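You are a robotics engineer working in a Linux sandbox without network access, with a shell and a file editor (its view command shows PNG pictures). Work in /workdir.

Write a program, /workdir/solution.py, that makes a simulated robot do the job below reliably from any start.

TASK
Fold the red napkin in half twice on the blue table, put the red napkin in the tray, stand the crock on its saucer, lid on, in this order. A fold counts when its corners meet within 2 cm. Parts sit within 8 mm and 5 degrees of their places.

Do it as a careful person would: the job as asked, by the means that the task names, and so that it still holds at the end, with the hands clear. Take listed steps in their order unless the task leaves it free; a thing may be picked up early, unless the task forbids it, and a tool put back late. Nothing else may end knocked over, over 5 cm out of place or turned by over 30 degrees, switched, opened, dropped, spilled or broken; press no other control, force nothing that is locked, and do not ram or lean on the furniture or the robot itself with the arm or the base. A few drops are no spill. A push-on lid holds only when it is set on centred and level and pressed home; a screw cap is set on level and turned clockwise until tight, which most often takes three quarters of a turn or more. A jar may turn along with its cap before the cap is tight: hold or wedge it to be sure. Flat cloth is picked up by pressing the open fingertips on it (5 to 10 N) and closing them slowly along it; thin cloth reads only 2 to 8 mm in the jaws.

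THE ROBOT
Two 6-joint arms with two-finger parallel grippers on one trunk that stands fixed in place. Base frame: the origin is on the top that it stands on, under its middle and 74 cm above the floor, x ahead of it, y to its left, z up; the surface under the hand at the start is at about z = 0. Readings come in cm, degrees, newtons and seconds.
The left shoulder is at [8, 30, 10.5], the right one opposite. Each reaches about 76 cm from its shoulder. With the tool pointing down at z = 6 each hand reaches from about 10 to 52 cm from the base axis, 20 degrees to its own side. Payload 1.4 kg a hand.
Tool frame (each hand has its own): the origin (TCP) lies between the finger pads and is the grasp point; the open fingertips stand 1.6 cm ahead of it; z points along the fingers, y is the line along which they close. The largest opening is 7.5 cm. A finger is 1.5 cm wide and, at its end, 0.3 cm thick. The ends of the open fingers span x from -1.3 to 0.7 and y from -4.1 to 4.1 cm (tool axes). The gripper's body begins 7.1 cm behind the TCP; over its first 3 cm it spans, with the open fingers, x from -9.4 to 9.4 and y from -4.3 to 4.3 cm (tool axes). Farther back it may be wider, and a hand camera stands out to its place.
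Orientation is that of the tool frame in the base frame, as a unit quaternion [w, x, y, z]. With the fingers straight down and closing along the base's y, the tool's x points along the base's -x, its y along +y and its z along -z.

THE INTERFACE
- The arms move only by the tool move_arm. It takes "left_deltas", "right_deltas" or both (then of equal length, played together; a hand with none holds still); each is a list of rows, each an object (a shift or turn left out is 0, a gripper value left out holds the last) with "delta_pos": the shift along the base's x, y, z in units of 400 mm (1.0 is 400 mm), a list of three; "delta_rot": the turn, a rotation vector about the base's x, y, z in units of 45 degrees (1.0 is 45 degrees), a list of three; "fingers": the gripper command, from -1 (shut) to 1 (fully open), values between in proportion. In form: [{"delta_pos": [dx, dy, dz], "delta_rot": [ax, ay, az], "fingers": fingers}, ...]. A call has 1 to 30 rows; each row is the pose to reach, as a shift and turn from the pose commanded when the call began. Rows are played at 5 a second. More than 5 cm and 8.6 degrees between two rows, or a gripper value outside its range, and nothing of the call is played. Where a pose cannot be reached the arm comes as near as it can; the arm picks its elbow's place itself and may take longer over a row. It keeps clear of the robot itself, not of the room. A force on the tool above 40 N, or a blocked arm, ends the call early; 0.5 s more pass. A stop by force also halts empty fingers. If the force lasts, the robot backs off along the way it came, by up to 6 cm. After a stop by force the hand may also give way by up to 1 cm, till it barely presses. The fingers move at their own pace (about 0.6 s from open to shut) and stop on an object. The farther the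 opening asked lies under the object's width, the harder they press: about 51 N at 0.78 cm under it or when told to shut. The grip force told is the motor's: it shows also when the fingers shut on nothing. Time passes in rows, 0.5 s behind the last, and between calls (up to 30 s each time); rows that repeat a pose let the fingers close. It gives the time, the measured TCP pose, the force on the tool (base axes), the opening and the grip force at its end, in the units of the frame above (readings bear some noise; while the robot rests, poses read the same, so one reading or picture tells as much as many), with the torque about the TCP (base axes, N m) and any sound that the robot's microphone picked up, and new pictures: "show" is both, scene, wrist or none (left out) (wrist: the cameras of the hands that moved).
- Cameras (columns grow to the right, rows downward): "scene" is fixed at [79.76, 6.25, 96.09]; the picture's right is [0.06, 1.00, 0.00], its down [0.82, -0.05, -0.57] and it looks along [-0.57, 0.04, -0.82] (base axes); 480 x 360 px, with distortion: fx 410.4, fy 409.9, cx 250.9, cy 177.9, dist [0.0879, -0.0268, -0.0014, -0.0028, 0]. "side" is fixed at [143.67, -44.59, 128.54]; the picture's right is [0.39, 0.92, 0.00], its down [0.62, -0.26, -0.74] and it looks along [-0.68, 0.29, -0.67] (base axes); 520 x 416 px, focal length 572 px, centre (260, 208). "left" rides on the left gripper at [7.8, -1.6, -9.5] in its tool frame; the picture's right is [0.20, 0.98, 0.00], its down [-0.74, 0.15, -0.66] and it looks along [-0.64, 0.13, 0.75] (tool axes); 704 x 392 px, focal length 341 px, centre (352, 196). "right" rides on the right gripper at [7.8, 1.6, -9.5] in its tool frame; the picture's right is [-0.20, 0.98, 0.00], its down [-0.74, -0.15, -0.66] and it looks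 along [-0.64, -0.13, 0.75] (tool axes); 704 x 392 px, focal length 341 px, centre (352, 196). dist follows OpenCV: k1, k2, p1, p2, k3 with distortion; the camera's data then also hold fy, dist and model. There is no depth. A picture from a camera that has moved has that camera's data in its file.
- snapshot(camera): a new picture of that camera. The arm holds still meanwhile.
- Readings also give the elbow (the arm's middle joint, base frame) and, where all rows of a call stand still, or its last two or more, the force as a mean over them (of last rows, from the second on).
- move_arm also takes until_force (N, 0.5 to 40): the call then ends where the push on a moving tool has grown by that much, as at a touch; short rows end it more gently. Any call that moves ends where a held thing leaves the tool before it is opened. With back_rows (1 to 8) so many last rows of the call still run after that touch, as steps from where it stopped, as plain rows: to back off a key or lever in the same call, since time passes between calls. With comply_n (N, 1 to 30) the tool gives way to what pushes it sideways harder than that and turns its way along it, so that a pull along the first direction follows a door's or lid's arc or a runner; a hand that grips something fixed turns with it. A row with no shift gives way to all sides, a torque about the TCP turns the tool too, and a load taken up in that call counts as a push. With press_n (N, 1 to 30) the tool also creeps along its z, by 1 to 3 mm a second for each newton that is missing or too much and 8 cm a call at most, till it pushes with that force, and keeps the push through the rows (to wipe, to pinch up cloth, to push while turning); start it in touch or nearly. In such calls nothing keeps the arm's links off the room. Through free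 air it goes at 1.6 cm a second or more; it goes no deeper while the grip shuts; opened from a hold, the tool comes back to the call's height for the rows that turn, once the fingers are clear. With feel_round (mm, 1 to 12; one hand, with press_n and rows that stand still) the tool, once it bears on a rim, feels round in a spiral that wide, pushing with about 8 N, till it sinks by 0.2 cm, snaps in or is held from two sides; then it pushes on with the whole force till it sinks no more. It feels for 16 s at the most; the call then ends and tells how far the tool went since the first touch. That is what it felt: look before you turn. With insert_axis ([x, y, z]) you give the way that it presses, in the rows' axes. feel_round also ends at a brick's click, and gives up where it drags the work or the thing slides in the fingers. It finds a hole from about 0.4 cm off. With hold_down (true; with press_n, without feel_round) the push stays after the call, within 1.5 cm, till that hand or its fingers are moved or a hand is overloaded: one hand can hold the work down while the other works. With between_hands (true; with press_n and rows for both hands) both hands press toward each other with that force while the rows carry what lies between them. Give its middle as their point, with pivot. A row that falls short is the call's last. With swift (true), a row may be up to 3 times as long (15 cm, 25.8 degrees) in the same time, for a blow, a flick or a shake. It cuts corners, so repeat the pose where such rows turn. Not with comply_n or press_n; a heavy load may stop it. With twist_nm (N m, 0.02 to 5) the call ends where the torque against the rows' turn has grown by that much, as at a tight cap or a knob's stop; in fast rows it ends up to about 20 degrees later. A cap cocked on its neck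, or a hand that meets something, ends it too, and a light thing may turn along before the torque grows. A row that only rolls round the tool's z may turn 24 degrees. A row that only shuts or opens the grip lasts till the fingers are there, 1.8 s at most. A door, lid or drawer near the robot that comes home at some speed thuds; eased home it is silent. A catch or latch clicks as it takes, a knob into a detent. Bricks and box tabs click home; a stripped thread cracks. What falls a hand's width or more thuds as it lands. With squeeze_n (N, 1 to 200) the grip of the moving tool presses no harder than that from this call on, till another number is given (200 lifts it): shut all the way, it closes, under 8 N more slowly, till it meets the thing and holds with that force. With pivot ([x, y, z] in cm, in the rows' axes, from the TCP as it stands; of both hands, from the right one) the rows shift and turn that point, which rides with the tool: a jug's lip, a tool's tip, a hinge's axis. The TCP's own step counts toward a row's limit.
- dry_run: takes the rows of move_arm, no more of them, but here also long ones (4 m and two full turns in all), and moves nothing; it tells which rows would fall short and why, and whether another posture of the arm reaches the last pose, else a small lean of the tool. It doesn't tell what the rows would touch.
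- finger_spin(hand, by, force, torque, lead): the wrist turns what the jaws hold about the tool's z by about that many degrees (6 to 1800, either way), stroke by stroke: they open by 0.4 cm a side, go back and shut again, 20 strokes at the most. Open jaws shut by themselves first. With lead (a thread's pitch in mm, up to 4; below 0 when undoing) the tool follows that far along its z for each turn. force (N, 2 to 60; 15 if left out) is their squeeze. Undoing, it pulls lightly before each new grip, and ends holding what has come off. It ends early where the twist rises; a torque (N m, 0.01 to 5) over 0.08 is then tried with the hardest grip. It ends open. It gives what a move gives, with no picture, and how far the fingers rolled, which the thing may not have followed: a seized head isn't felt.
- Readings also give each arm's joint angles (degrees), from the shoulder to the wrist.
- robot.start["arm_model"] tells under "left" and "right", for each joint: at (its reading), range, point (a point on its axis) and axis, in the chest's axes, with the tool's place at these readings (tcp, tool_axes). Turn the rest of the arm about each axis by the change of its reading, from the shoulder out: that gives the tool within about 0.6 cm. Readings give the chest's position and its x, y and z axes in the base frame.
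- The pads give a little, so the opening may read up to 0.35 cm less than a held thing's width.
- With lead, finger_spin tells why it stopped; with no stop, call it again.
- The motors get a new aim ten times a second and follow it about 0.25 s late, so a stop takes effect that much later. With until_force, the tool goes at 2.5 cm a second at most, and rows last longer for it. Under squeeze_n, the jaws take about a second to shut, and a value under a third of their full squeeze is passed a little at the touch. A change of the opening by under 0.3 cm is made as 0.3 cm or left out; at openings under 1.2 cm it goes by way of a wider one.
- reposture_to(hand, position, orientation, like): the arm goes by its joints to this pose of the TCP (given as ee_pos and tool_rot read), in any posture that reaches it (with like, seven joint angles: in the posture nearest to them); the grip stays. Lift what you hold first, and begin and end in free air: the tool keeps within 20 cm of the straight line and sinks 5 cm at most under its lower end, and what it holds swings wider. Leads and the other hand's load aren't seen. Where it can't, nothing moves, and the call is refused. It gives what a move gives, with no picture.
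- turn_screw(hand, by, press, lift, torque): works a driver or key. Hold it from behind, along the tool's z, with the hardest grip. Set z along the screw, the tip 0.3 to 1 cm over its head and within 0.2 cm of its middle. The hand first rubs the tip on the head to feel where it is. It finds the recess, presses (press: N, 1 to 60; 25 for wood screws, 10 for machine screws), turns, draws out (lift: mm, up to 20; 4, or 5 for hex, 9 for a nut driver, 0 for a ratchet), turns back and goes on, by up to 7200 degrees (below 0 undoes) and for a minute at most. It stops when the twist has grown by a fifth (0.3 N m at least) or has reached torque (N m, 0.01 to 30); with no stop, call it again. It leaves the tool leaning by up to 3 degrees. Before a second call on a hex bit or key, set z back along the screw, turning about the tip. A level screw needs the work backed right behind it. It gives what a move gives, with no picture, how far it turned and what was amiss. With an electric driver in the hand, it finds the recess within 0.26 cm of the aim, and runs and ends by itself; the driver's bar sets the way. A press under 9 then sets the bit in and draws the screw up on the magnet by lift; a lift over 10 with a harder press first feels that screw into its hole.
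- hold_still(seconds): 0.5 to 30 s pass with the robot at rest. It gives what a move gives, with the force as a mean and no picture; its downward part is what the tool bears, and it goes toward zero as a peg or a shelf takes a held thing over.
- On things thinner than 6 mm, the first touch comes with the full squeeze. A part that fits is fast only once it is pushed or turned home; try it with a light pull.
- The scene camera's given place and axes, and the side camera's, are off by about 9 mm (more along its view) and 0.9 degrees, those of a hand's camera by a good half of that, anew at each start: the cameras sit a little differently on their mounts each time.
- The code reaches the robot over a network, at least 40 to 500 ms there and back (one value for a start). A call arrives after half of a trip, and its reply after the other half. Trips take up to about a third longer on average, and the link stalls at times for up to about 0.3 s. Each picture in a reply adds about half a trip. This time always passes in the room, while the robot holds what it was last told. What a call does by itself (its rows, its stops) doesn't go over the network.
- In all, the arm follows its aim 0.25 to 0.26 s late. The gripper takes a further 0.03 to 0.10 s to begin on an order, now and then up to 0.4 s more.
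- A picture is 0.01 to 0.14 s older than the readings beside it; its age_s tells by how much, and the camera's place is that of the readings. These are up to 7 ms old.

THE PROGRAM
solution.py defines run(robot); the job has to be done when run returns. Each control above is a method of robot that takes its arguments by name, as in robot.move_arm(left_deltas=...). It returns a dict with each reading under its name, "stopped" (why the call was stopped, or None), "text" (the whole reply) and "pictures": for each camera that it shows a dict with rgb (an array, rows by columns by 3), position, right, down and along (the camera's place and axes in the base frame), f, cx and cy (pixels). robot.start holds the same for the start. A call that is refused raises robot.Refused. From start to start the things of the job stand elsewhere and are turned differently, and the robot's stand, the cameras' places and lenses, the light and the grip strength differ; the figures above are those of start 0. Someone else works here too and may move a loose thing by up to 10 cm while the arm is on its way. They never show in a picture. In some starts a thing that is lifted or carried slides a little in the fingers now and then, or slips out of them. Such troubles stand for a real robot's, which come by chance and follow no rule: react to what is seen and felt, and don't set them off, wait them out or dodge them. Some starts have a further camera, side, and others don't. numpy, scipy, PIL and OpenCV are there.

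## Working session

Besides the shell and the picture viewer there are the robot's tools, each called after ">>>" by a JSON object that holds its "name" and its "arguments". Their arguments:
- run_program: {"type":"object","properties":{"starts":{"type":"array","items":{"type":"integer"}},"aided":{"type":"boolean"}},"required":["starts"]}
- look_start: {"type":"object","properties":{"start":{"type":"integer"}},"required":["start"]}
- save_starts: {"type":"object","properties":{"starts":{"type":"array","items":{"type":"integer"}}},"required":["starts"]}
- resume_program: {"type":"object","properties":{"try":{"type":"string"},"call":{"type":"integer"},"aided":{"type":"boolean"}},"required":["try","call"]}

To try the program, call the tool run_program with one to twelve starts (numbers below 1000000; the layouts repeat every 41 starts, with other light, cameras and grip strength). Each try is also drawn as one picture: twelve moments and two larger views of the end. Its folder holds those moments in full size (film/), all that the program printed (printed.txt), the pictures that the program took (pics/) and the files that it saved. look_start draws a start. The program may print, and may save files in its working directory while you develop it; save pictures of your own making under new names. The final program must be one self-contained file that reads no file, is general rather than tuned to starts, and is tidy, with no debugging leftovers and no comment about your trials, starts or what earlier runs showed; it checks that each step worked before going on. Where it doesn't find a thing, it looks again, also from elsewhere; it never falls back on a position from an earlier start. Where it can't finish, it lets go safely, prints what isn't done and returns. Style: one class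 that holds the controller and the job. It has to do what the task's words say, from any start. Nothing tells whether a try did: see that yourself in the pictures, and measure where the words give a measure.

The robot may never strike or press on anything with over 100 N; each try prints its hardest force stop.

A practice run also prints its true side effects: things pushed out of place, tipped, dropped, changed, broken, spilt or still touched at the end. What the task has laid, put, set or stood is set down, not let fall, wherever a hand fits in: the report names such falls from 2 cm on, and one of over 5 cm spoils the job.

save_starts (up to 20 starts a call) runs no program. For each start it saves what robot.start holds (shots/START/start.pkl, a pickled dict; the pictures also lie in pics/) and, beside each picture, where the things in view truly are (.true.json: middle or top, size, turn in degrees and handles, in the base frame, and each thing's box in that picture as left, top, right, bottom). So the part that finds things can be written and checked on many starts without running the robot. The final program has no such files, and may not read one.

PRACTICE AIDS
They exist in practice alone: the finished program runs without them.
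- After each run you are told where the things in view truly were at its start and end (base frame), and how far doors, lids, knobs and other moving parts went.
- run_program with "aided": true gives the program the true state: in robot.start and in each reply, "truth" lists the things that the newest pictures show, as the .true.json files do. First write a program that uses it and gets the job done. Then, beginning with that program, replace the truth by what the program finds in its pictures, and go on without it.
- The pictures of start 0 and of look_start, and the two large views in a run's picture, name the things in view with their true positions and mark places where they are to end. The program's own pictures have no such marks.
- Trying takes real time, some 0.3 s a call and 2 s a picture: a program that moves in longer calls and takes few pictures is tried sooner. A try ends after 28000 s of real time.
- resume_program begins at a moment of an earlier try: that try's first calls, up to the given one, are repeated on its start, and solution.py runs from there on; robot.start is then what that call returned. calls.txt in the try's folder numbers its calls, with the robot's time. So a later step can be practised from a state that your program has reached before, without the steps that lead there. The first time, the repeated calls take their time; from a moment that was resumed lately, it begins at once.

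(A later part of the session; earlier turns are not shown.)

```bash
cd /workdir; cat dev/p5_spread.py
```

```text
    # ------------------------------------------------------------ room on the table

    def clearance(self, xy, things=STUFF):
        """Level distance from points to the nearest of these things or part of the robot's stand."""
        gaps = [distance_to(n, self.places[n], xy) for n in things] + [np.linalg.norm(xy, axis=-1) - 6]
        for hand in HANDS:
            local = np.abs(xy - BASE[hand]) - (4.5, 10)
            gaps.append(np.linalg.norm(np.maximum(local, 0), axis=-1) + np.minimum(local.max(-1), 0))
        return np.min(gaps, axis=0)

    def crockery(self):
        """The crock and the lid as balls."""
        return np.array([[*self.places["crock"][:2], 2, 6.5], [*self.places["lid"][:2], 0, 4.5]])

    def room(self, things):
        """The coarse map's points, and their distance from these things and the table's edge."""
        xy = plane(MAP_ORIGIN, MAP_STEP, MAP_SHAPE, 0)[..., :2]
        room = np.minimum(self.clearance(xy, things), self.inside + 1.5)
        return xy, np.where((self.inside > -1) & (xy[..., 0] > 0), room, -50).astype(np.float32)

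    def edge_distance(self, xy):
        """How far these points lie inside the table's edge."""
        cells = np.moveaxis((xy - MAP_ORIGIN) / MAP_STEP, -1, 0)
        return ndimage.map_coordinates(self.inside, cells, order=1, mode="nearest")

    def margin(self, xy):
        return self.edge_distance(np.reshape(xy, (-1, 2))).min()

    def best_zone(self, things):
        """Merit, middle and turn of the best square among these things on which to lay the napkin out."""
        xy, room = self.room(things)
        grid = (np.indices((91, 91)) - 45.0).transpose(1, 2, 0) * MAP_STEP
        best = (-np.inf,)
        for angle in range(-50, 51, 5):
            axes = turn(UP, angle)[:2, :2]
            score = cv2.erode(room, (np.abs(grid @ axes).max(2) <= SIDE / 2).astype(np.uint8))
            score = np.minimum(score, 4) + 2 * np.minimum(score, 0)
            for hand, side in zip(HANDS, (1, -1)):
                near, far = (np.linalg.norm(xy + axes @ (u, 14 * side) - BASE[hand], axis=2) for u in (-14, 14))
                score = score - 0.1 * np.maximum(far - 46, 0) - 0.7 * np.maximum(np.maximum(near, far) - 57, 0)
                score = score - 0.25 * np.maximum(18 - near, 0)
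                arm = xy + axes @ (-14, 14 * side) - BASE[hand]
                along = np.clip(-(arm @ BASE[hand]) / (arm ** 2).sum(2).clip(1), 0, 1)
                score = score - 0.4 * np.maximum(16 - np.linalg.norm(BASE[hand] + along[..., None] * arm, axis=2), 0)
            best = max(best, (score.max() - abs(angle) / 15, *xy[np.unravel_index(score.argmax(), score.shape)], angle))
        return best

    def plan_zone(self):
        """Choose that square; the things that have to make way for it."""
        options = []
        for movable in ((), ("lid",), ("crock",), ("lid", "crock")):
            merit, *zone = self.best_zone([n for n in STUFF if n not in movable])
            options.append((merit - 2.5 * len(movable), zone, movable))
            if max(options)[0] > 3 - 2.5 * max(1, len(movable)):
                break
        merit, zone, movable = max(options)
        self.middle, self.axes = vec(*zone[:2], 0), turn(UP, zone[2])
        self.near = min(HANDS, key=lambda h: np.linalg.norm(self.middle[:2] - BASE[h]))
        self.far = OTHER[self.near]
        return movable

    def at(self, ahead, aside, z, hand):
        """A point given from the middle of that square; aside counts toward this hand's side."""
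        return self.middle + self.axes @ vec(ahead, aside if hand == "left" else -aside, z)

    # ------------------------------------------------------------ handling cloth

    def hidden(self, camera):
        """Balls of the arms that stand between a camera and the table."""
        return [ball for h in HANDS for ball in body(h, self.angles(h) + self.errors[h][:6])[:6 if h == camera else None]
                if h != camera or ball[2] < 15]

    def map_napkin(self, hands, guess, matters=None, sharp=3.2):
        """Picture the napkin, which should lie about a ring of points, till its outline is known where it matters."""
        points = plane(guess.mean(0)[:2] - CELL * CELLS / 2, CELL, (CELLS, CELLS), guess[0, 2])
        xy, evidence, red = points[..., :2], np.zeros((2, CELLS, CELLS)), np.zeros((CELLS, CELLS))
        plain = (self.edge_distance(xy) > 0.3) & (self.clearance(xy, RIMS) > 0.8)
        vital = matters(xy) if matters else np.ones_like(plain)
        used = {h: [] for h in hands}
        wanted = guess
        for k in range(4):
            hand = min(hands, key=lambda h: np.linalg.norm(wanted.mean(0)[:2] - BASE[h]) + 12 * len(used[h]))
            used[hand].append(self.lookout(hand, wanted, 0.0, used[hand]))
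            views = self.visit({hand: used[hand][-1]}, 0.0)
            if not k:
                views.append(self.look("scene"))
                self.watch(views[-1])
            for view in views:
                new = cloth_evidence(view, points, self.hidden(view["name"]), plain)
                evidence, red = np.maximum(evidence, new[:2]), np.where(new[0] > evidence[0], new[2], red)
            mask = silhouette(*evidence, vital + 0.02)
            if mask[vital].sum() * CELL ** 2 > 15:
                edge = cv2.morphologyEx(mask, cv2.MORPH_GRADIENT, np.ones((7, 7), np.uint8)) > 0
                wanted = points[edge & vital & (evidence.max(0) < sharp)]
                if len(wanted) < 40:
                    break
        if mask.sum() * CELL ** 2 <= 15:
            raise Unfinished("the napkin is not to be seen")
        self.places["napkin"] = points[mask > 0].mean(0)
        return shape_of(xy, mask, red)

    def stance(self, hand, point, across, opening, other=None, askew=90, roll=0, overhang=-0.3, slant=(0, 0)):
        """The tool's turn for a pinch at a point, closing as nearly along a direction as it can; or None."""
        others = body(OTHER[hand], self.aimed(OTHER[hand]) if other is None else other)
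        options = []
        for step in range(0, 360, 10):
            yaw, off = heading(across) + 90 + step, abs(wrap(step, 180))
            fingers = point + np.outer((-1, 1), turn(UP, yaw)[:2, 1]) * opening / 2
            rim = distance_to("tray", self.places["tray"], np.vstack([fingers, fingers + 1.2 * turn(UP, yaw)[:2, 0]]))
            room = min(self.clearance(fingers, RIMS).min() - 1, self.margin(fingers) + overhang, max(rim.min() - 0.9, -rim.max() - 1.8))
            cost = off / 20 + abs(wrap(yaw - heading(point - BASE[hand]) - roll)) / 100 + 3 * max(0, 1.0 - room)
            if off <= askew and room > 0.3:
                options += [(cost + abs(lean - turn(UP, yaw)[:2, 0] @ slant) / 15, yaw, lean) for lean in range(-30, 41, 5)]
        for cost, yaw, lean in sorted(options):
            R = tool(yaw, lean)
            low, high = (self.exactly(hand, vec(*point, z) - 1.6 * R[:, 2], R) for z in (-1, 4))
            if low is not None and high is not None and gap(low, others) > APART and gap(low[6:-1], self.crockery()) > 0.5:
                return R
        return None

    def edge_grip(self, hand, edge, way, opening, layers=1, **options):
        """The grip with one finger on the cloth and one on the table beside its edge; or None."""
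        point = edge + opening / 4 * way
        R = self.stance(hand, point, way, opening, **options)
        return None if R is None else Grip(point, dipped(R, -6.5 * (layers + 2 * math.hypot(*R[:2, 2])) / opening * way), way)

    def both(self, grip):
        """Grips for the two hands at once, by a function of a hand and the other's posture; or None."""
        grips, other = {}, REST[self.near]
        for hand in (self.far, self.near):
            grips[hand] = grip(hand, other)
            if grips[hand] is None:
                return None
            other = self.command(hand, vec(*grips[hand].point, 1.5), grips[hand].turn)
        return grips

    def nudge(self, shifts, step=2.5, **options):
        """Shift the hands' aims, keeping what settle() has made up for."""
        ways = {}
        for hand, shift in shifts.items():
            p, R = self.true(hand, self.aimed(hand))
            ways[hand] = [(p + shift, R)]
        return self.glide(ways, step=step, **options)

    def tip(self, hand):
        p, R = self.pose(hand)
        return p + 1.6 * R[:, 2]

    def level(self, xy):
        """Height of what lies under a point: the table or the tray's floor."""
        return 0.6 if distance_to("tray", self.places["tray"], xy[:2]) < 0 else 0.0

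    def press(self, grips, opening, within=0.3, firmer=0.0):
        """Set the fingertips down at each hand's point and turn, and press; how far they were sent below the touch."""
        # A leaning finger touches with its edge and slides ahead; the arm gives, which raises the finger farther from its base.
        touch = {h: vec(*(xy - 1.5 * R[:2, 2]), self.level(xy) + 0.5 * abs(R[2, 0])) for h, (xy, R, _) in grips.items()}
        turns = {h: dipped(R, (1.1 + 2 * firmer) * unit(xy - BASE[h])) for h, (xy, R, _) in grips.items()}
        above = lambda z: {h: (touch[h] + z * UP - 1.6 * R[:, 2], R) for h, R in turns.items()}
        self.swing({h: self.command(h, *self.within_reach(h, *pose)) for h, pose in above(9).items()}, {h: opening for h in grips})
        self.glide({h: [pose] for h, pose in above(2.5).items()}, step=3.0)
        self.settle(above(2.5), within, tries=2)
        if any(np.linalg.norm((self.tip(h) - touch[h])[:2]) > 1.2 for h in grips):
            self.nudge({h: 7 * UP for h in grips})
            raise Unfinished("a hand did not get to the napkin")
        depth = {h: 0.3 + firmer + 0.024 * np.linalg.norm(grip.point - BASE[h]) for h, grip in grips.items()}
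        self.nudge({h: (touch[h][2] - depth[h] - self.tip(h)[2]) * UP for h in grips}, step=0.8)
        more = {h: min(0.7, (10 - self.state[h + "_force"][2]) / 8) for h in grips if self.state[h + "_force"][2] < 7}
        if more:
            self.nudge({h: -d * UP for h, d in more.items()})
        return {h: d + more.get(h, 0) for h, d in depth.items()}

    def slide(self, grips, widths, share=0.5):
        """Take the pressed fingers through these openings while the one farther into the cloth stays; where that one is."""
        tracks, spots = {}, {}
        for hand, grip in grips.items():
            p, R = self.true(hand, self.aimed(hand))
            inner = R[:, 1] * np.sign(R[:2, 1] @ grip.way) * (1, 1, 0)
            spots[hand] = self.tip(hand) + self.jaws[hand] / 2 * inner
            q, tracks[hand] = self.aimed(hand), []
            for width in widths:
                ahead = self.posture(hand, p + share * (self.jaws[hand] - width) * inner, R)
                q = q if ahead is None or np.abs(ahead - q).max() > 6.5 else ahead
                tracks[hand].append(q)
        self.play(tracks, {h: widths for h in grips})
        return spots

    def pinch(self, grips, opening, share=0.5, **options):
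        """Press the open fingertips on the cloth, shut them slowly and lift a little; where the cloth was taken."""
        depth = self.press(grips, opening, **options)
        self.holding.update(grips)
        widths = np.linspace(opening, 1.3, math.ceil((opening - 1.3) / (1.1 if share else 1.5)) + 1)[1:]
        spots = self.slide(grips, np.r_[widths, [0] * (3 if share else 1)], share)
        self.nudge({h: vec(*2 * share * grip.way, 2.5 + depth[h]) for h, grip in grips.items()})
        return spots

    def holds(self, hand):
        return self.jaws[hand] == 0 and self.width(hand) > 0.04

    def let_go(self, hands, opening=4.0):
        """Open, draw the fingers back and make sure that no cloth has stayed on them."""
        low = {h: self.pose(h) for h in hands}
        ways = {h: [(p - 4 * R[:, 2] + z * UP, R) for z in (0, 5)] for h, (p, R) in low.items()}
        self.holding.difference_update(hands)
        for attempt in range(4):
            self.hold({h: opening for h in hands})
            self.glide({h: [self.within_reach(h, *pose) for pose in ways[h]] for h in hands}, step=3.0)
            self.hold({h: 0 for h in hands})
            hands = [h for h in hands if self.holds(h)]
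            if not hands:
                return
            self.glide({h: [(low[h][0] + UP, low[h][1])] for h in hands}, step=3.0)
            opening = (1.5, 7.5, 4.0, 4.0)[attempt]
        raise Unfinished("the napkin clings to a finger")

    def carry(self, ways, step=4.0, rest=0):
        """Take the fingertips that hold the napkin through these points, each with the tool's turn if the arm reaches so."""
        poses = {h: [] for h in ways}
        for stop in zip(*ways.values()):
            shift = self.leeway([(h, p - 1.6 * R[:, 2], R) for h, (p, R) in zip(ways, stop)])
            for hand, (p, R) in zip(ways, stop):
                R = self.true(hand, self.command(hand, p + shift - 1.6 * R[:, 2], R))[1]
                poses[hand].append((p + shift - 1.6 * R[:, 2], R))
        self.glide(poses, step=step, rest=rest)
        if self.state["stopped"] or not all(map(self.holds, ways)):
            raise Unfinished("the napkin slipped out of the fingers")

    def radial(self, hand, p, lean=15):
        return tool(heading(p[:2] - BASE[hand]), lean)

    def put_down(self):
        """Lower whatever the hands may still hold of the napkin onto the table, and clear them."""
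        hands = sorted(self.holding)
        idle = [h for h in HANDS if h not in hands]
        if idle:
            self.nudge({h: max(0.1, 10 - self.tip(h)[2]) * UP for h in idle})
            self.rest(*idle)
        if hands:
            if max(self.tip(h)[2] for h in hands) > 7:
                ends = {h: self.at(-5, 11, 3, h) for h in hands}
                self.glide({h: [(p + 1.6 * UP, self.radial(h, p))] for h, p in ends.items()})
            self.let_go(hands)

    # ------------------------------------------------------------ laying the napkin out

    def map_round(self, hand, point):
        """The outline of the napkin close to a point."""
        return self.map_napkin([hand], ring(point, 8, 0.3), lambda xy: np.linalg.norm(xy - point, axis=-1) < 9)

    def take(self, hand, shape, merit, inset=0.0, **options):
        """Pinch the napkin at, or so far inside, the best tip of its outline that can be got at; where it is held."""
        for opening, layers in ((4.0, 1), (5.0, 1.8), (6.0, 2.5), (4.5, 0.7), (7.0, 2.0)):
            score = merit(shape.rim) + 6 * pointed(shape)
            for _ in range(12):
                tip = shape.rim[score.argmax()]
                way = inward(shape, tip)
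                grip = self.edge_grip(hand, tip + inset * way, way, opening, 0 if inset else layers, **options)
                if grip:
                    break
                score[np.linalg.norm(shape.rim - tip, axis=1) < 3] -= 100
            else:
                break
            spot = self.pinch({hand: grip}, opening)[hand]
            if self.width(hand) > 0.11:
                return spot
            self.let_go([hand])
            shape = self.map_round(hand, tip)
        raise Unfinished("the napkin could not be pinched")

    def stretch(self, middle, turns, span):
        """Draw the hands apart until the cloth between them is taut; the span at which it is."""
        while True:
            self.carry({h: [(middle + self.axes[:, 1] * side * span / 2, turns[h])] for h, side in zip(HANDS, (1, -1))}, rest=1)
            got = (self.tip("left") - self.tip("right")) @ self.axes[:, 1]
            if span - got > 2.5 or span > 39.5:
                return got
            span += 4.5

    def lay_out(self, square=False):
        """Lift the napkin with both hands and lay it on the table toward the robot; how far apart they hold it.

        If they hold two neighbouring corners squarely, the tools turn with the cloth, so that its edge stays straight.
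        """
        def pair(ahead, z, span):
            edge = max(12, span / 2)
            return {self.far: self.at(ahead, edge, z, self.far), self.near: self.at(ahead, edge - span, z, self.far)}

        def turns(slope):
            if not square:
                return {h: self.radial(h, self.at(-5, 12, 0, h)) for h in HANDS}
            down, across = turn(self.axes[:, 1], slope) @ self.axes[:, 0], {h: self.middle - self.at(0, 1, 0, h) for h in HANDS}
            return {h: aligned(sense[h] * (across[h] - down), -UP) for h in HANDS}

        def through(*stops, **options):
            self.carry({h: [(pair(ahead, z, span)[h], turns(slope)[h]) for ahead, z, slope in stops] for h in HANDS}, **options)
        tips = {h: self.tip(h) for h in HANDS}
        sense = {h: np.sign(self.pose(h)[1][:, 0] @ (tips[OTHER[h]] - tips[h])) for h in HANDS}
        span = np.linalg.norm((tips["left"] - tips["right"])[:2])
        raised = pair(4, 33, span - 2)
        self.carry({h: [(vec(*(0.96 * tips[h] + 0.04 * tips[OTHER[h]])[:2], 16), self.pose(h)[1]), (raised[h], turns(90)[h])]
                    for h in HANDS})
        span = self.stretch(sum(raised.values()) / 2, turns(90), span + 2) + 0.3
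        deep, low = (29, 1.5) if span < 33 else (25, 3.5)
        first, last = deep - 5, -13.5
        while np.linalg.norm(pair(first, 0, span)[self.far][:2] - BASE[self.far]) > 71:
            first -= 1
        last += max(0, self.leeway([(h, p + 1.6 * UP, turns(0)[h]) for h, p in pair(last, low, span).items()])[0])
        through((first, deep + 3, 90), rest=3)
        # Unless it is to stay, the far side is drawn in further, to where it is easily pinched.
        rise = 0 if square else 2 * max(0, last + deep - 11)
        through((first - 3, deep - 1, 80), (last + 9, 8 + rise / 2, 40), (last, low + rise, 0), (last, low, 0), step=3.0)
        return span

    def lift_heap(self, hand, shape):
        """Take the napkin by a part that sticks out or, if it is folded, by its top layer, and let it hang."""
        def merit(rim):
            cramped = 3 * np.maximum(4 - np.abs(self.clearance(rim)), 0)
            reach = np.linalg.norm(rim - BASE[hand], axis=1)
            return np.linalg.norm(rim - rim.mean(0), axis=1) - cramped - np.maximum(np.abs(reach - 36) - 16, 0)
        self.rest(OTHER[hand])
        loose, self.loose = self.loose, None
        if loose is None:
            here = self.take(hand, shape, merit)
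        else:
            here = self.take(hand, shape, lambda rim: -np.linalg.norm(rim - nearest(loose, BASE[hand]), axis=1), inset=2.8)
        self.carry({hand: [(vec(*(0.8 * here + 0.2 * self.middle)[:2], 30), self.radial(hand, here))]})

    def draw_out(self, shape):
        """Let the heap hang from one hand and trail it on the table; the other hand takes it beside the lowest corner."""
        near, far = self.near, self.far
        if np.linalg.norm(shape.rim - BASE[near], axis=1).min() > 50:
            self.lift_heap(far, shape)
            self.carry({far: [(p, self.radial(far, self.middle)) for p in (self.at(0, 12, 42, far), self.at(0, -3, 4, far))]})
            self.let_go([far])
            self.rest(far)
            shape = self.map_napkin([near], ring(self.middle, 12, 0.3))
        self.lift_heap(near, shape)
        top, end = self.at(2, 24, 40, far), self.at(-4, -20, 9, far)
        self.carry({near: [(p, self.radial(near, top)) for p in (self.at(2, 10, 45, far), top)]}, rest=3)
        self.carry({near: [(end, tool(0.6 * heading(top - end) + 0.4 * heading(end[:2] - BASE[near]), 25))]})
        way = unit((top - end)[:2])
        shape = self.map_napkin([far], ring(self.at(0, 5, 0, far), 9, 0.3), lambda xy: (xy - end[:2]) @ way > 12)
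        tip = shape.rim[(shape.rim @ way + 6 * pointed(shape)).argmax()]
        # Held by two opposite corners, the napkin would lay its other two exactly on each other.
        self.take(far, shape, lambda rim: -4 * np.abs(np.linalg.norm(rim - tip, axis=1) - 5))

    def take_next(self, shape, way):
        """With the free hand take the corner, one side's length from the held one, that lies farthest along a way."""
        held = self.tip(self.far)[:2]

        def merit(rim):
            return rim @ way - 3 * np.maximum(np.abs(np.linalg.norm(rim - held, axis=1) - 26.5) - 5, 0)
        self.take(self.near, shape, merit)

    def side_corners(self, shape, ks, rough=False):
        """The tips of the outline at two corners, if they are a side's length apart with straight cloth between; else None."""
        box = corners(shape, self.axes[:, 0])
        a, b = box[list(ks)]
        depth = np.abs((shape.rim - a) @ square_to((a, b), box.mean(0) - a)[1])
        shortest, bluntest, raggedest, least = (21, 5, 3, 480) if rough else (SIDE - 2.5, 2.8, 2, 550)
        straight = blunt(shape, (a, b)).max() < bluntest and ragged(shape.rim[depth < 8], box) < raggedest
        if straight and shortest < np.linalg.norm(a - b) < SIDE + 2.5 and shape.area > least and depth.max() > 19:
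            return {"left": nearest(shape.rim, a), "right": nearest(shape.rim, b)}
        return None

    def open_out(self):
        """Lay the napkin out from both hands, going from corner to corner till it hangs by one of its sides."""
        ahead = self.axes[:2, 0]
        for again in (True, True, True, False):
            span = self.lay_out()
            self.let_go([self.near])
            held = self.tip(self.far)[:2]
            shape = self.map_napkin([self.near], ring(self.at(6, 0, 0, self.far), 15, 0.3), lambda xy: (xy - held) @ ahead > 10)
            tangled = span < 33 and shape.area < 400
            if not again or tangled or (span < SIDE + 3 or shape.area > 700) and self.side_corners(shape, FAR, span < 33):
                break
            self.take_next(shape, ahead)
        self.let_go([self.far])

    def side_grips(self, shape, tips):
        """Grips on or beside two neighbouring corners, rolled so that the tools can turn with the cloth; or None."""
        def grip(hand, other):
            for aside in (0, 1.2, 2.4):
                edge = nearest(shape.rim, tips[hand] + aside * unit(tips[OTHER[hand]] - tips[hand]))
                found = self.edge_grip(hand, edge, inward(shape, edge), 4.0, other=other, askew=50, roll=self.roll(hand))
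                if found:
                    return found
            return None
        return self.both(grip)

    def roll(self, hand):
        return math.copysign(90, (self.at(0, 14, 0, hand)[:2] - BASE[hand]) @ self.axes[:2, 1])

    def take_side(self, grips):
        """Take two neighbouring corners, one with each hand."""
        self.pinch(grips, 4.0, share=0)
        for hand in [h for h in HANDS if self.width(h) <= 0.11]:
            self.let_go([hand])
            point = grips[hand].point
            self.take(hand, self.map_round(hand, point), lambda rim: -np.linalg.norm(rim - point, axis=1), roll=self.roll(hand))

    def stroke(self, grips):
        """One finger of each hand holds the cloth down while the other slides out toward its edge."""
        self.rest(*[h for h in HANDS if h not in grips])
        depth = self.press(grips, 1.3)
        self.slide(grips, np.linspace(1.3, 7.0, 6)[1:], share=0.65)
        self.nudge({h: (6 + depth[h]) * UP for h in grips})

    def smooth(self, ends):
        """Stroke the cloth flat toward these ends, each a point and the way into the cloth; two at once if the hands reach."""
        def grip(hand, end, inner, other):
            for angle in (0, 20, -20, 40, -40):
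                way = turn(UP, angle)[:2, :2] @ inner
                R = self.stance(hand, end + 1.7 * inner + 0.5 * way, way, 6.0, other, askew=10, overhang=9)
                if R is not None and self.margin(end + 5 * way) > 0.8:
                    return Grip(end + 1.7 * inner + 3.5 * way, dipped(R, 1.8 * way), way)
            return None
        grips = len(ends) == 2 and self.both(lambda h, other: grip(h, *ends[HANDS.index(h)], other))
        if grips:
            return self.stroke(grips)
        for end, inner in ends:
            for hand in sorted(HANDS, key=lambda h: abs(np.linalg.norm(end - BASE[h]) - 36)):
                found = grip(hand, end, inner, REST[OTHER[hand]])
                if found:
                    self.stroke({hand: found})
                    break

    def shifts(self, box, overhang=0.0):
        """The shifts by which the napkin can be slid over the table, each with a cost for the way and the place."""
        found, room = [], self.clearance(border(box)).min()
        for shift in sorted(2.0 * (np.indices((17, 17)).reshape(2, -1).T - 8), key=np.linalg.norm):
            passing = [self.clearance(border(box + s * shift)).min() for s in (0.25, 0.5, 0.75, 1)]
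            over = max(0, -self.margin(box + shift))
            if not shift.any() or min(passing) > min(0.5, room - 1) and over <= overhang:
                found.append((shift, 3 * max(0, 3.5 - passing[-1]) + over ** 2 + 0.1 * np.linalg.norm(shift) + 3 * shift.any()))
        return found

    def shove(self, box, shift):
        """Slide the napkin over the table with the fingertips; where its corners should be then."""
        middle, way = box.mean(0), unit(shift)
        point = middle + 0.55 * np.linalg.norm(max(border(box) - middle, key=lambda p: unit(p) @ way)) * way
        for hand in sorted(HANDS, key=lambda h: self.awkward(h, [point, point + shift])) if shift.any() else ():
            R = self.stance(hand, point, way, 1.3, REST[OTHER[hand]])
            if R is not None:
                self.rest(OTHER[hand])
                depth = self.press({hand: Grip(point, R, way)}, 1.3)[hand]
                self.nudge({hand: vec(*(shift + 2 * way), 0)}, step=1.2)  # the arm gives before the cloth begins to slide
                self.nudge({hand: (7 + depth) * UP})
                return box + shift
        return box

    def into_reach(self, shape, box, tips):
        """The best short shift of the napkin after which the hands get at two of its corners; or None."""
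        def works(shift):
            return self.side_grips(Shape(shape.cells + shift, shape.red, shape.rim + shift, shape.area), {h: tips[h] + shift for h in HANDS})
        shifts = [shift for shift, _ in sorted(self.shifts(box, 5.0), key=lambda s: s[1]) if 3 < np.linalg.norm(shift) < 8.5]
        return next((shift for shift in shifts if works(shift) and works(0.6 * shift)), None)

    def flatten(self, guess):
        """Map the napkin and, if it lies open, stroke its curled corners flat; its outline and corners."""
        for limit in (1.0, 1.4, math.inf):
            shape = self.map_napkin(HANDS, guess)
            box = corners(shape, self.axes[:, 0])
            curled, guess = blunt(shape, box) > limit, ring(box.mean(0), 19, 0.3)
            if not curled.any() or not lies_open(shape, box):
                return shape, box
            for ks in (FAR, NEAR):
                self.smooth([over_corner(box, k) for k in ks if curled[k]])

    def spread(self):
        """Lay the napkin out flat; its outline, its corners and the grips for its first fold."""
        guess, last, shoves, layings = ring(self.places["napkin"], 11, 0.3), NEAR, 0, 0
        for k in range(12):
            shape, box = self.flatten(guess)
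            if self.disturbed:
                self.make_room()
                continue
            # A corner that is tucked under on the far side would be hidden by the folds.
            flat = lies_open(shape, box) and blunt(shape, box[list(FAR)]).max() < 1.25 + 0.07 * k
            order = [NEAR, FAR] if flat or last == FAR else [FAR]
            tips = {ks: self.side_corners(shape, ks, ks == FAR and layings < 2) for ks in order}
            grips = {ks: tips[ks] and self.side_grips(shape, tips[ks]) for ks in order}
            if flat and grips[NEAR]:
                return shape, box, grips[NEAR]
            if self.state["time"] > PATIENCE:
                break
            shift = self.into_reach(shape, box, tips[order[0]]) if tips[order[0]] and not grips[order[0]] and shoves < 2 else None
            if shift is not None:
                guess, shoves = ring(self.shove(box, shift).mean(0), 19, 0.3), shoves + 1
                continue
            guess, last, shoves = ring(self.middle, 19, 0.3), next((ks for ks in order if grips[ks]), None), 0
            layings = layings + 1 if last else 0
            if last:
                self.take_side(grips[last])
                self.lay_out(square=True)
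                self.let_go(HANDS, 3.0)
                continue
            if shape.area > 650:
                across = unit((self.at(0, -1, 0, self.far) - self.middle)[:2])
                self.rest(self.near)
                self.take(self.far, shape, lambda rim: rim @ (0.5 * self.axes[:2, 0] - across))
                self.take_next(shape, across)
            else:
                self.draw_out(shape)
            self.open_out()
        raise Unfinished("the napkin would not lie flat")
```

```bash
cd /workdir; cat dev/p6_fold.py dev/p8_job.py
```

```text
    # ------------------------------------------------------------ folding

    def carry_over(self, hands, way, goals, tilt):
        """Carry the pinched side over in an arc and let it go; goals() tells where the fingertips are to end by now."""
        def poses(hand, goal, stops):
            """The tool's x turns over with the cloth, but is kept from standing steeply."""
            start, x = starts[hand], first[hand]
            half, level = np.linalg.norm(goal - start) / 2, np.sign(x @ axis) * abs(x[:2] @ way) ** 3 * axis
            return [(vec(*(start + s * (goal - start)), max(z * half, 2.3)),
                     aligned(turn(axis, slope) @ x + math.sin(math.radians(slope)) * level, turn(axis, tilt * s) @ -UP))
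                    for s, z, slope in stops]
        axis, starts = np.cross(UP, vec(*way, 0)), {h: self.tip(h)[:2] for h in hands}
        first = {h: unit(self.pose(h)[1][:, 0] * (1, 1, 0)) for h in hands}
        for stops in (((0.2, 0.45, 60), (0.5, 0.9, 90)), ((0.75, 0.52, 120), (0.9, 0.25, 155), (1, 0, 180))):
            ways = {h: poses(h, goal, stops) for h, goal in goals().items()}
            self.carry(ways, step=2.2)
        turns = {h: self.true(h, self.aimed(h))[1] for h in hands}
        self.settle({h: (ways[h][-1][0] - 1.6 * R[:, 2], R) for h, R in turns.items()}, tries=2)
        self.let_go(hands, 3.0)

    def folded(self, guess, height):
        """The outline of the folded napkin, and its corners in the order of those guessed."""
        shape = self.map_napkin(HANDS, ring(guess.mean(0), 0.4 * sides(guess).max() + 4, height), sharp=6.0)
        box = corners(shape, self.axes[:, 0])
        box = min((np.roll(box, k, 0)[::step] for k in range(4) for step in (1, -1)), key=lambda b: np.linalg.norm(b - guess))
        self.loose = box[:1] if sides(guess).max() < 24 else box[list(FAR)]
        return shape, box

    def check_fold(self, box, hems, height, limit):
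        """See that the corners meet where the top layer's hems are given, stroking them if not; the outline's corners."""
        size, limit = np.tile(vec(1, len(hems)) * SIDE / 2, 2), limit + self.lenience
        for angle in (15, 75, None):
            shape, box = self.folded(box, height)
            misshapen = max(np.abs(sides(box) - size).max() - 0.6, ragged(shape.rim, box))
            apart = [k for k, hem in hems.items() if misfit(shape, box, k, hem) > limit]
            if not apart and misshapen < max(1.6, limit + 0.2):
                return box
            if misshapen > 4.5 or angle is None:
                raise Unfinished("the napkin's corners do not meet")
            self.smooth([over_corner(box, k, angle) for k in apart or hems])

    def fold_once(self, square, grips):
        """Carry the near corners of the flat napkin over to the far ones, which the pinch draws along a little."""
        def goals():
            found = followed(before, self.look("scene"), square[list(FAR)])
            ends.extend([] if found is None else [found])
            if not ends:
                raise Unfinished("the napkin has left its place")
            return {h: ends[-1].mean(0) + (side * span / 2 + aside, -2.75) @ square_to(ends[-1], way) for h, side in zip(HANDS, (1, -1))}

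        def doubled(far):
            return far[[0, 0, 1, 1]] - np.outer((0, 1, 1, 0), SIDE / 2 * square_to(far, way)[1])
        way, ends = unit(square[0] + square[3] - square[1] - square[2]), []
        # The top layer will lie inside the second fold, which pushes it out at the end that is carried over then.
        box = doubled(square[list(FAR)])
        aside = 0.4 if self.second_fold(box, self.shifts(box))[3][0] else -0.4
        left, right = ((grips[h].point - square[list(NEAR)].mean(0)) @ unit(square[1] - square[2]) for h in HANDS)
        aside += (left + right) / 2
        self.rest(*HANDS)
        before = self.look("scene")
        self.take_side(grips)
        span = np.linalg.norm(self.tip("left") - self.tip("right"))
        if span < left - right - 6:
            raise Unfinished("the napkin was not taken by its corners")
        span = max(span, left - right - 1.1)
        self.carry_over(HANDS, way, goals, 30)
        self.loose = ends[-1]
        return doubled(ends[-1])

    def awkward(self, hand, points):
        return np.maximum(0, np.abs(np.linalg.norm(np.reshape(points, (-1, 2)) - BASE[hand], axis=1) - 33) - 9).sum()

    def haul(self, hand, point):
        """How awkward it is for a hand to take the napkin at a point and bring it to the tray."""
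        return self.awkward(hand, point) + 3 * max(0, np.linalg.norm(self.places["tray"][:2] - BASE[hand]) - 52)

    def tilt_at(self, hand, point, way):
        """How far there is room to tilt a hand at a point, its fingers against a way, and how far its joints then let it."""
        axis = np.cross(UP, vec(*way, 0))
        for tilt in (56, 44, 30):
            R = aligned(np.sign(axis[:2] @ (BASE[hand] - point)) * axis, turn(axis, tilt) @ -UP)
            q = self.posture(hand, vec(*point, 2.3) - 1.6 * R[:, 2], R)
            if q is not None:
                balls, z = body(hand, q), self.true(hand, q)[1][:, 2]
                if gap(balls, body(OTHER[hand], REST[OTHER[hand]])) > APART and gap(balls[6:], self.crockery()) > 0.5:
                    return tilt, heading((-z[2], -z[:2] @ way))
        return None, -math.inf

    def second_fold(self, box, shifts):
        """The best way to fold the doubled napkin after one of these shifts.

        Gives shift, hand, grip, which corners go to which, and the tilt at the release, which lets the gathered edge spring out.
        """
        options, least, best = [], math.inf, None
        for n, (shift, cost) in enumerate(shifts):
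            middle = box.mean(0) + shift
            cost += min(self.haul(h, middle) for h in HANDS) / 2
            for ks in ((0, 1, 3, 2), (3, 2, 0, 1)):
                ends = (box[list(ks)] + shift).reshape(2, 2, 2).mean(1)
                facing = unit(ends[0] - middle) @ unit(self.places["tray"][:2] - middle)
                options += [(cost + self.awkward(h, ends) + 40 * max(0, 0.3 - facing), n, h, ks) for h in HANDS]
        for cost, n, hand, ks in sorted(options):
            if cost >= least:
                break
            start, end = (box[list(ks)] + shifts[n][0]).reshape(2, 2, 2)
            way = square_to(start, end[0] - start[0])[1]
            tilt, reached = self.tilt_at(hand, end.mean(0) - 4 * way, way)
            cost += max(0, 50 - reached) / 3
            grip = cost < least and self.edge_grip(hand, start.mean(0), way, 6.0, 2, other=REST[OTHER[hand]], askew=10)
            if grip:
                least, best = cost, (shifts[n][0], hand, grip, ks, tilt)
        if best is None:
            raise Unfinished("the doubled napkin is out of reach")
        return best

    def trail(self, hand, box):
        """The best way to draw the quartered napkin by its closed corner into the tray: cost, places and headings."""
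        tray, inner = self.places["tray"], diagonal(box, 2)
        spot = box[2] + NIP * inner
        last, bend, back, first, ahead = np.reshape(np.meshgrid(
            tray[2] + np.arange(45, 360, 90), np.arange(-80, 81, 40), (10, 20, 32), np.arange(-70, 71, 35), (5, 14, 26)), (5, -1))
        ways = np.array([toward(last)])
        for _ in range(3):
            end = tray[:2] + (11.9 - NIP) * ways[-1]
            path = bezier([spot, spot + ahead[:, None] * toward(heading(-inner) + first), end - back[:, None] * toward(last + bend), end], 25)
            ways = trailing(path, -inner, 14.0)
        across = ways[..., ::-1] * (-1, 1)
        cloth = np.array([path + (NIP - a) * ways + b * across for a, b in ((0, 0), (5.5, 5.5), (5.5, -5.5), (11, 11), (11, -11), (13, 0), (21, 0))])
        steps, arm = np.diff(path, axis=0), path - BASE[hand]
        lengths, reach = np.linalg.norm(steps, axis=2), np.linalg.norm(arm, axis=2)
        yaws = np.degrees(np.unwrap(np.arctan2(ways[..., 1], ways[..., 0]), axis=0))
        rolls = yaws - np.degrees(np.arctan2(arm[..., 1], arm[..., 0]))
        room = np.min([self.clearance(cloth, ("crock", "lid")), self.edge_distance(cloth) + 4,
                       1 + distance_to("saucer", self.places["saucer"], cloth) / 5], axis=(0, 1))
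        cost = 0.05 * lengths.sum(0) + 0.02 * np.abs(np.diff(yaws, axis=0)).sum(0)
        cost += 6 * np.maximum(distance_to("tray", tray, cloth[:, -1]).max(0) + 3.2, 0)
        cost += (lengths * np.maximum(np.minimum(room[0], 1.5) - room[1:], 0)).sum(0)
        cost += 3 * np.maximum(0.2 * lengths - (steps * ways[:-1]).sum(2), 0).sum(0)
        cost += 2 * np.maximum(np.abs(reach - 38) - 19, 0).max(0) + 0.2 * np.maximum(np.ptp(rolls, axis=0) - 150, 0)
        best = cost.argmin()
        return cost[best], path[:, best], yaws[:, best], rolls[0, best] - (rolls[:, best].max() + rolls[:, best].min()) / 2

    def tray_grip(self, box, shifts):
        """The best way to take the quartered napkin to the tray after one of these shifts: shift, hand, grip and trail."""
        inner, options = diagonal(box, 2), []
        near = sorted(shifts, key=lambda s: s[1] + min(self.haul(h, box[2] + s[0]) for h in HANDS))
        for shift, cost in shifts[:1] + near[:60:6]:
            for hand in HANDS:
                point, across = box[2] + shift + NIP * inner, vec(-inner[1], inner[0])
                least = 8 * shift.any() + cost * shift.any() + self.haul(hand, point) / 2
                if least < min([o[0] for o in options], default=60):
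                    toil, path, yaws, roll = self.trail(hand, box + shift)
                    R = self.stance(hand, point, across, 6.5, REST[OTHER[hand]], askew=10, roll=roll)
                    if R is not None:
                        options.append((least + toil, shift, hand, Grip(point, R, across), path, yaws))
        if not options:
            raise Unfinished("the folded napkin is out of reach")
        return min(options, key=lambda o: o[0])[1:]

    def square_up(self, box, hems):
        """Bring the doubled napkin to a good place for its second fold, stroke its corners flat and check them."""
        box = self.folded(self.shove(box, self.second_fold(box, self.shifts(box))[0]), 0.6)[1]
        for angle in (75, 45):
            self.smooth([over_corner(box, k, angle) for k in FAR])
        for again in (True, False):
            box = self.check_fold(box, {0: hems[[0, 1]], 3: hems[[2, 1]]}, 0.6, 1.25)
            shift = self.second_fold(box, self.shifts(box))[0]
            if not again or not shift.any():
                return box
            box = self.shove(box, shift)

    def fold_again(self, box, hems):
        """Carry one end of the doubled napkin over to the other.

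        Gives its corners then, from the open one along that end, and the hems of the corner that lies on top;
        or None, with the end put back, if the fingers did not get both layers.
        """
        def goals():
            found = followed(before, self.look("scene"), ends[0])
            ends.extend([] if found is None else [found])
            return {hand: ends[-1][0] + inset @ square_to(ends[-1], way)}
        _, hand, grip, ks, tilt = self.second_fold(box, [(np.zeros(2), 0)])
        start, *ends = box[list(ks)].reshape(2, 2, 2)
        self.rest(*HANDS)
        before = self.look("scene")
        spot = self.pinch({hand: grip}, 6.0, within=0.15)[hand][:2]
        if self.width(hand) < 0.2:
            self.nudge({hand: vec(*-1.5 * grip.way, 1.2 - self.tip(hand)[2])})
            self.let_go([hand], 6.0)
            self.smooth([(start.mean(0) + grip.way, grip.way)])
            return None
        way = square_to(start + ends[0], grip.way)[1]
        inset = square_to(start, way) @ (spot - start[0]) * (1, -1) + (0.4, 0.15)
        self.carry_over([hand], way, goals, tilt)
        box, hem = np.vstack([ends[-1], ends[-1][::-1] - SIDE / 2 * way]), hems[[min(ks[0], 2), 3]]
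        self.loose = box[:1]
        self.smooth([(box[:2].mean(0) - way, -way)])
        self.smooth([over_corner(box, 0)])
        return self.check_fold(box, {0: hem}, 1.0, 1.65), hem

    def to_tray(self, box, hem):
        """Nip the quartered napkin's closed corner from both sides and draw it over the rim into the middle of the tray."""
        self.locate("tray", self.nearer_hand("tray"))
        shift, hand, grip, path, yaws = self.tray_grip(box, self.shifts(box))
        if shift.any():
            box = self.folded(self.shove(box, shift), 1.0)[1]
            _, hand, grip, path, yaws = self.tray_grip(box, [(np.zeros(2), 0)])
        self.rest(OTHER[hand])
        self.pinch({hand: grip}, 6.5, share=0, within=0.15, firmer=-0.4)
        if self.width(hand) <= 0.11:
            raise Unfinished("the folded napkin could not be pinched")
        turns = heading(self.pose(hand)[1][:, 1]) - 90 + yaws - yaws[0]
        heights = np.minimum(1.5 + np.linalg.norm(path - path[-1], axis=1) / 2, 5.5)
        heights = np.maximum(heights, 10 - np.maximum(self.clearance(path, ("crock", "lid")) - 4, 0) * 2)
        self.carry({hand: [(vec(*path[k], heights[k]), tool(turns[k])) for k in range(2, 25, 2)]}, step=2.0)
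        self.let_go([hand], 3.0)
        box = self.places["tray"][:2] + (box - box.mean(0)) @ turn(UP, yaws[0] - yaws[-1])[:2, :2]
        box = self.check_fold(box, {0: hem}, 1.6, 1.8)
        if distance_to("tray", self.places["tray"], box).max() > -0.6:
            raise Unfinished("the napkin did not get into the tray")
        return box

    def fold_and_store(self):
        shape, square, grips = self.spread()
        pattern = hems(shape, square)
        box = self.fold_once(square, grips)
        for _ in range(3):
            box = self.square_up(box, pattern)
            quartered = self.fold_again(box, pattern)
            if quartered:
                return self.to_tray(*quartered)
        raise Unfinished("the doubled napkin could not be pinched")

    # ------------------------------------------------------------ the job

    def prepare(self):
        self.survey()
        self.make_room()

    def make_room(self):
        for name in self.plan_zone():
            self.make_way(name)
        self.disturbed = False

    def napkin(self):
        """Fold the napkin twice and put it in the tray; from the beginning again if a check fails."""
        while True:
            try:
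                return self.fold_and_store()
            except Unfinished:
                self.put_down()
                if self.state["time"] > PATIENCE:
                    raise
                self.lenience = min(0.4, self.lenience + 0.1)
                self.search("napkin")

    def do(self):
        steps = [("finding the things", self.prepare),
                 ("folding the napkin and putting it in the tray", self.napkin),
                 ("standing the crock on its saucer", lambda: self.stack("crock", "saucer", WELL)),
                 ("putting the lid on", lambda: self.stack("lid", "crock", SEAT))]
        try:
            while steps:
                steps[0][1]()
                steps.pop(0)
        except Unfinished as trouble:
            print(f"Stopped: {trouble}. Not done: {'; '.join(name for name, _ in steps)}.")
            self.put_down()
        self.swing(REST)
```

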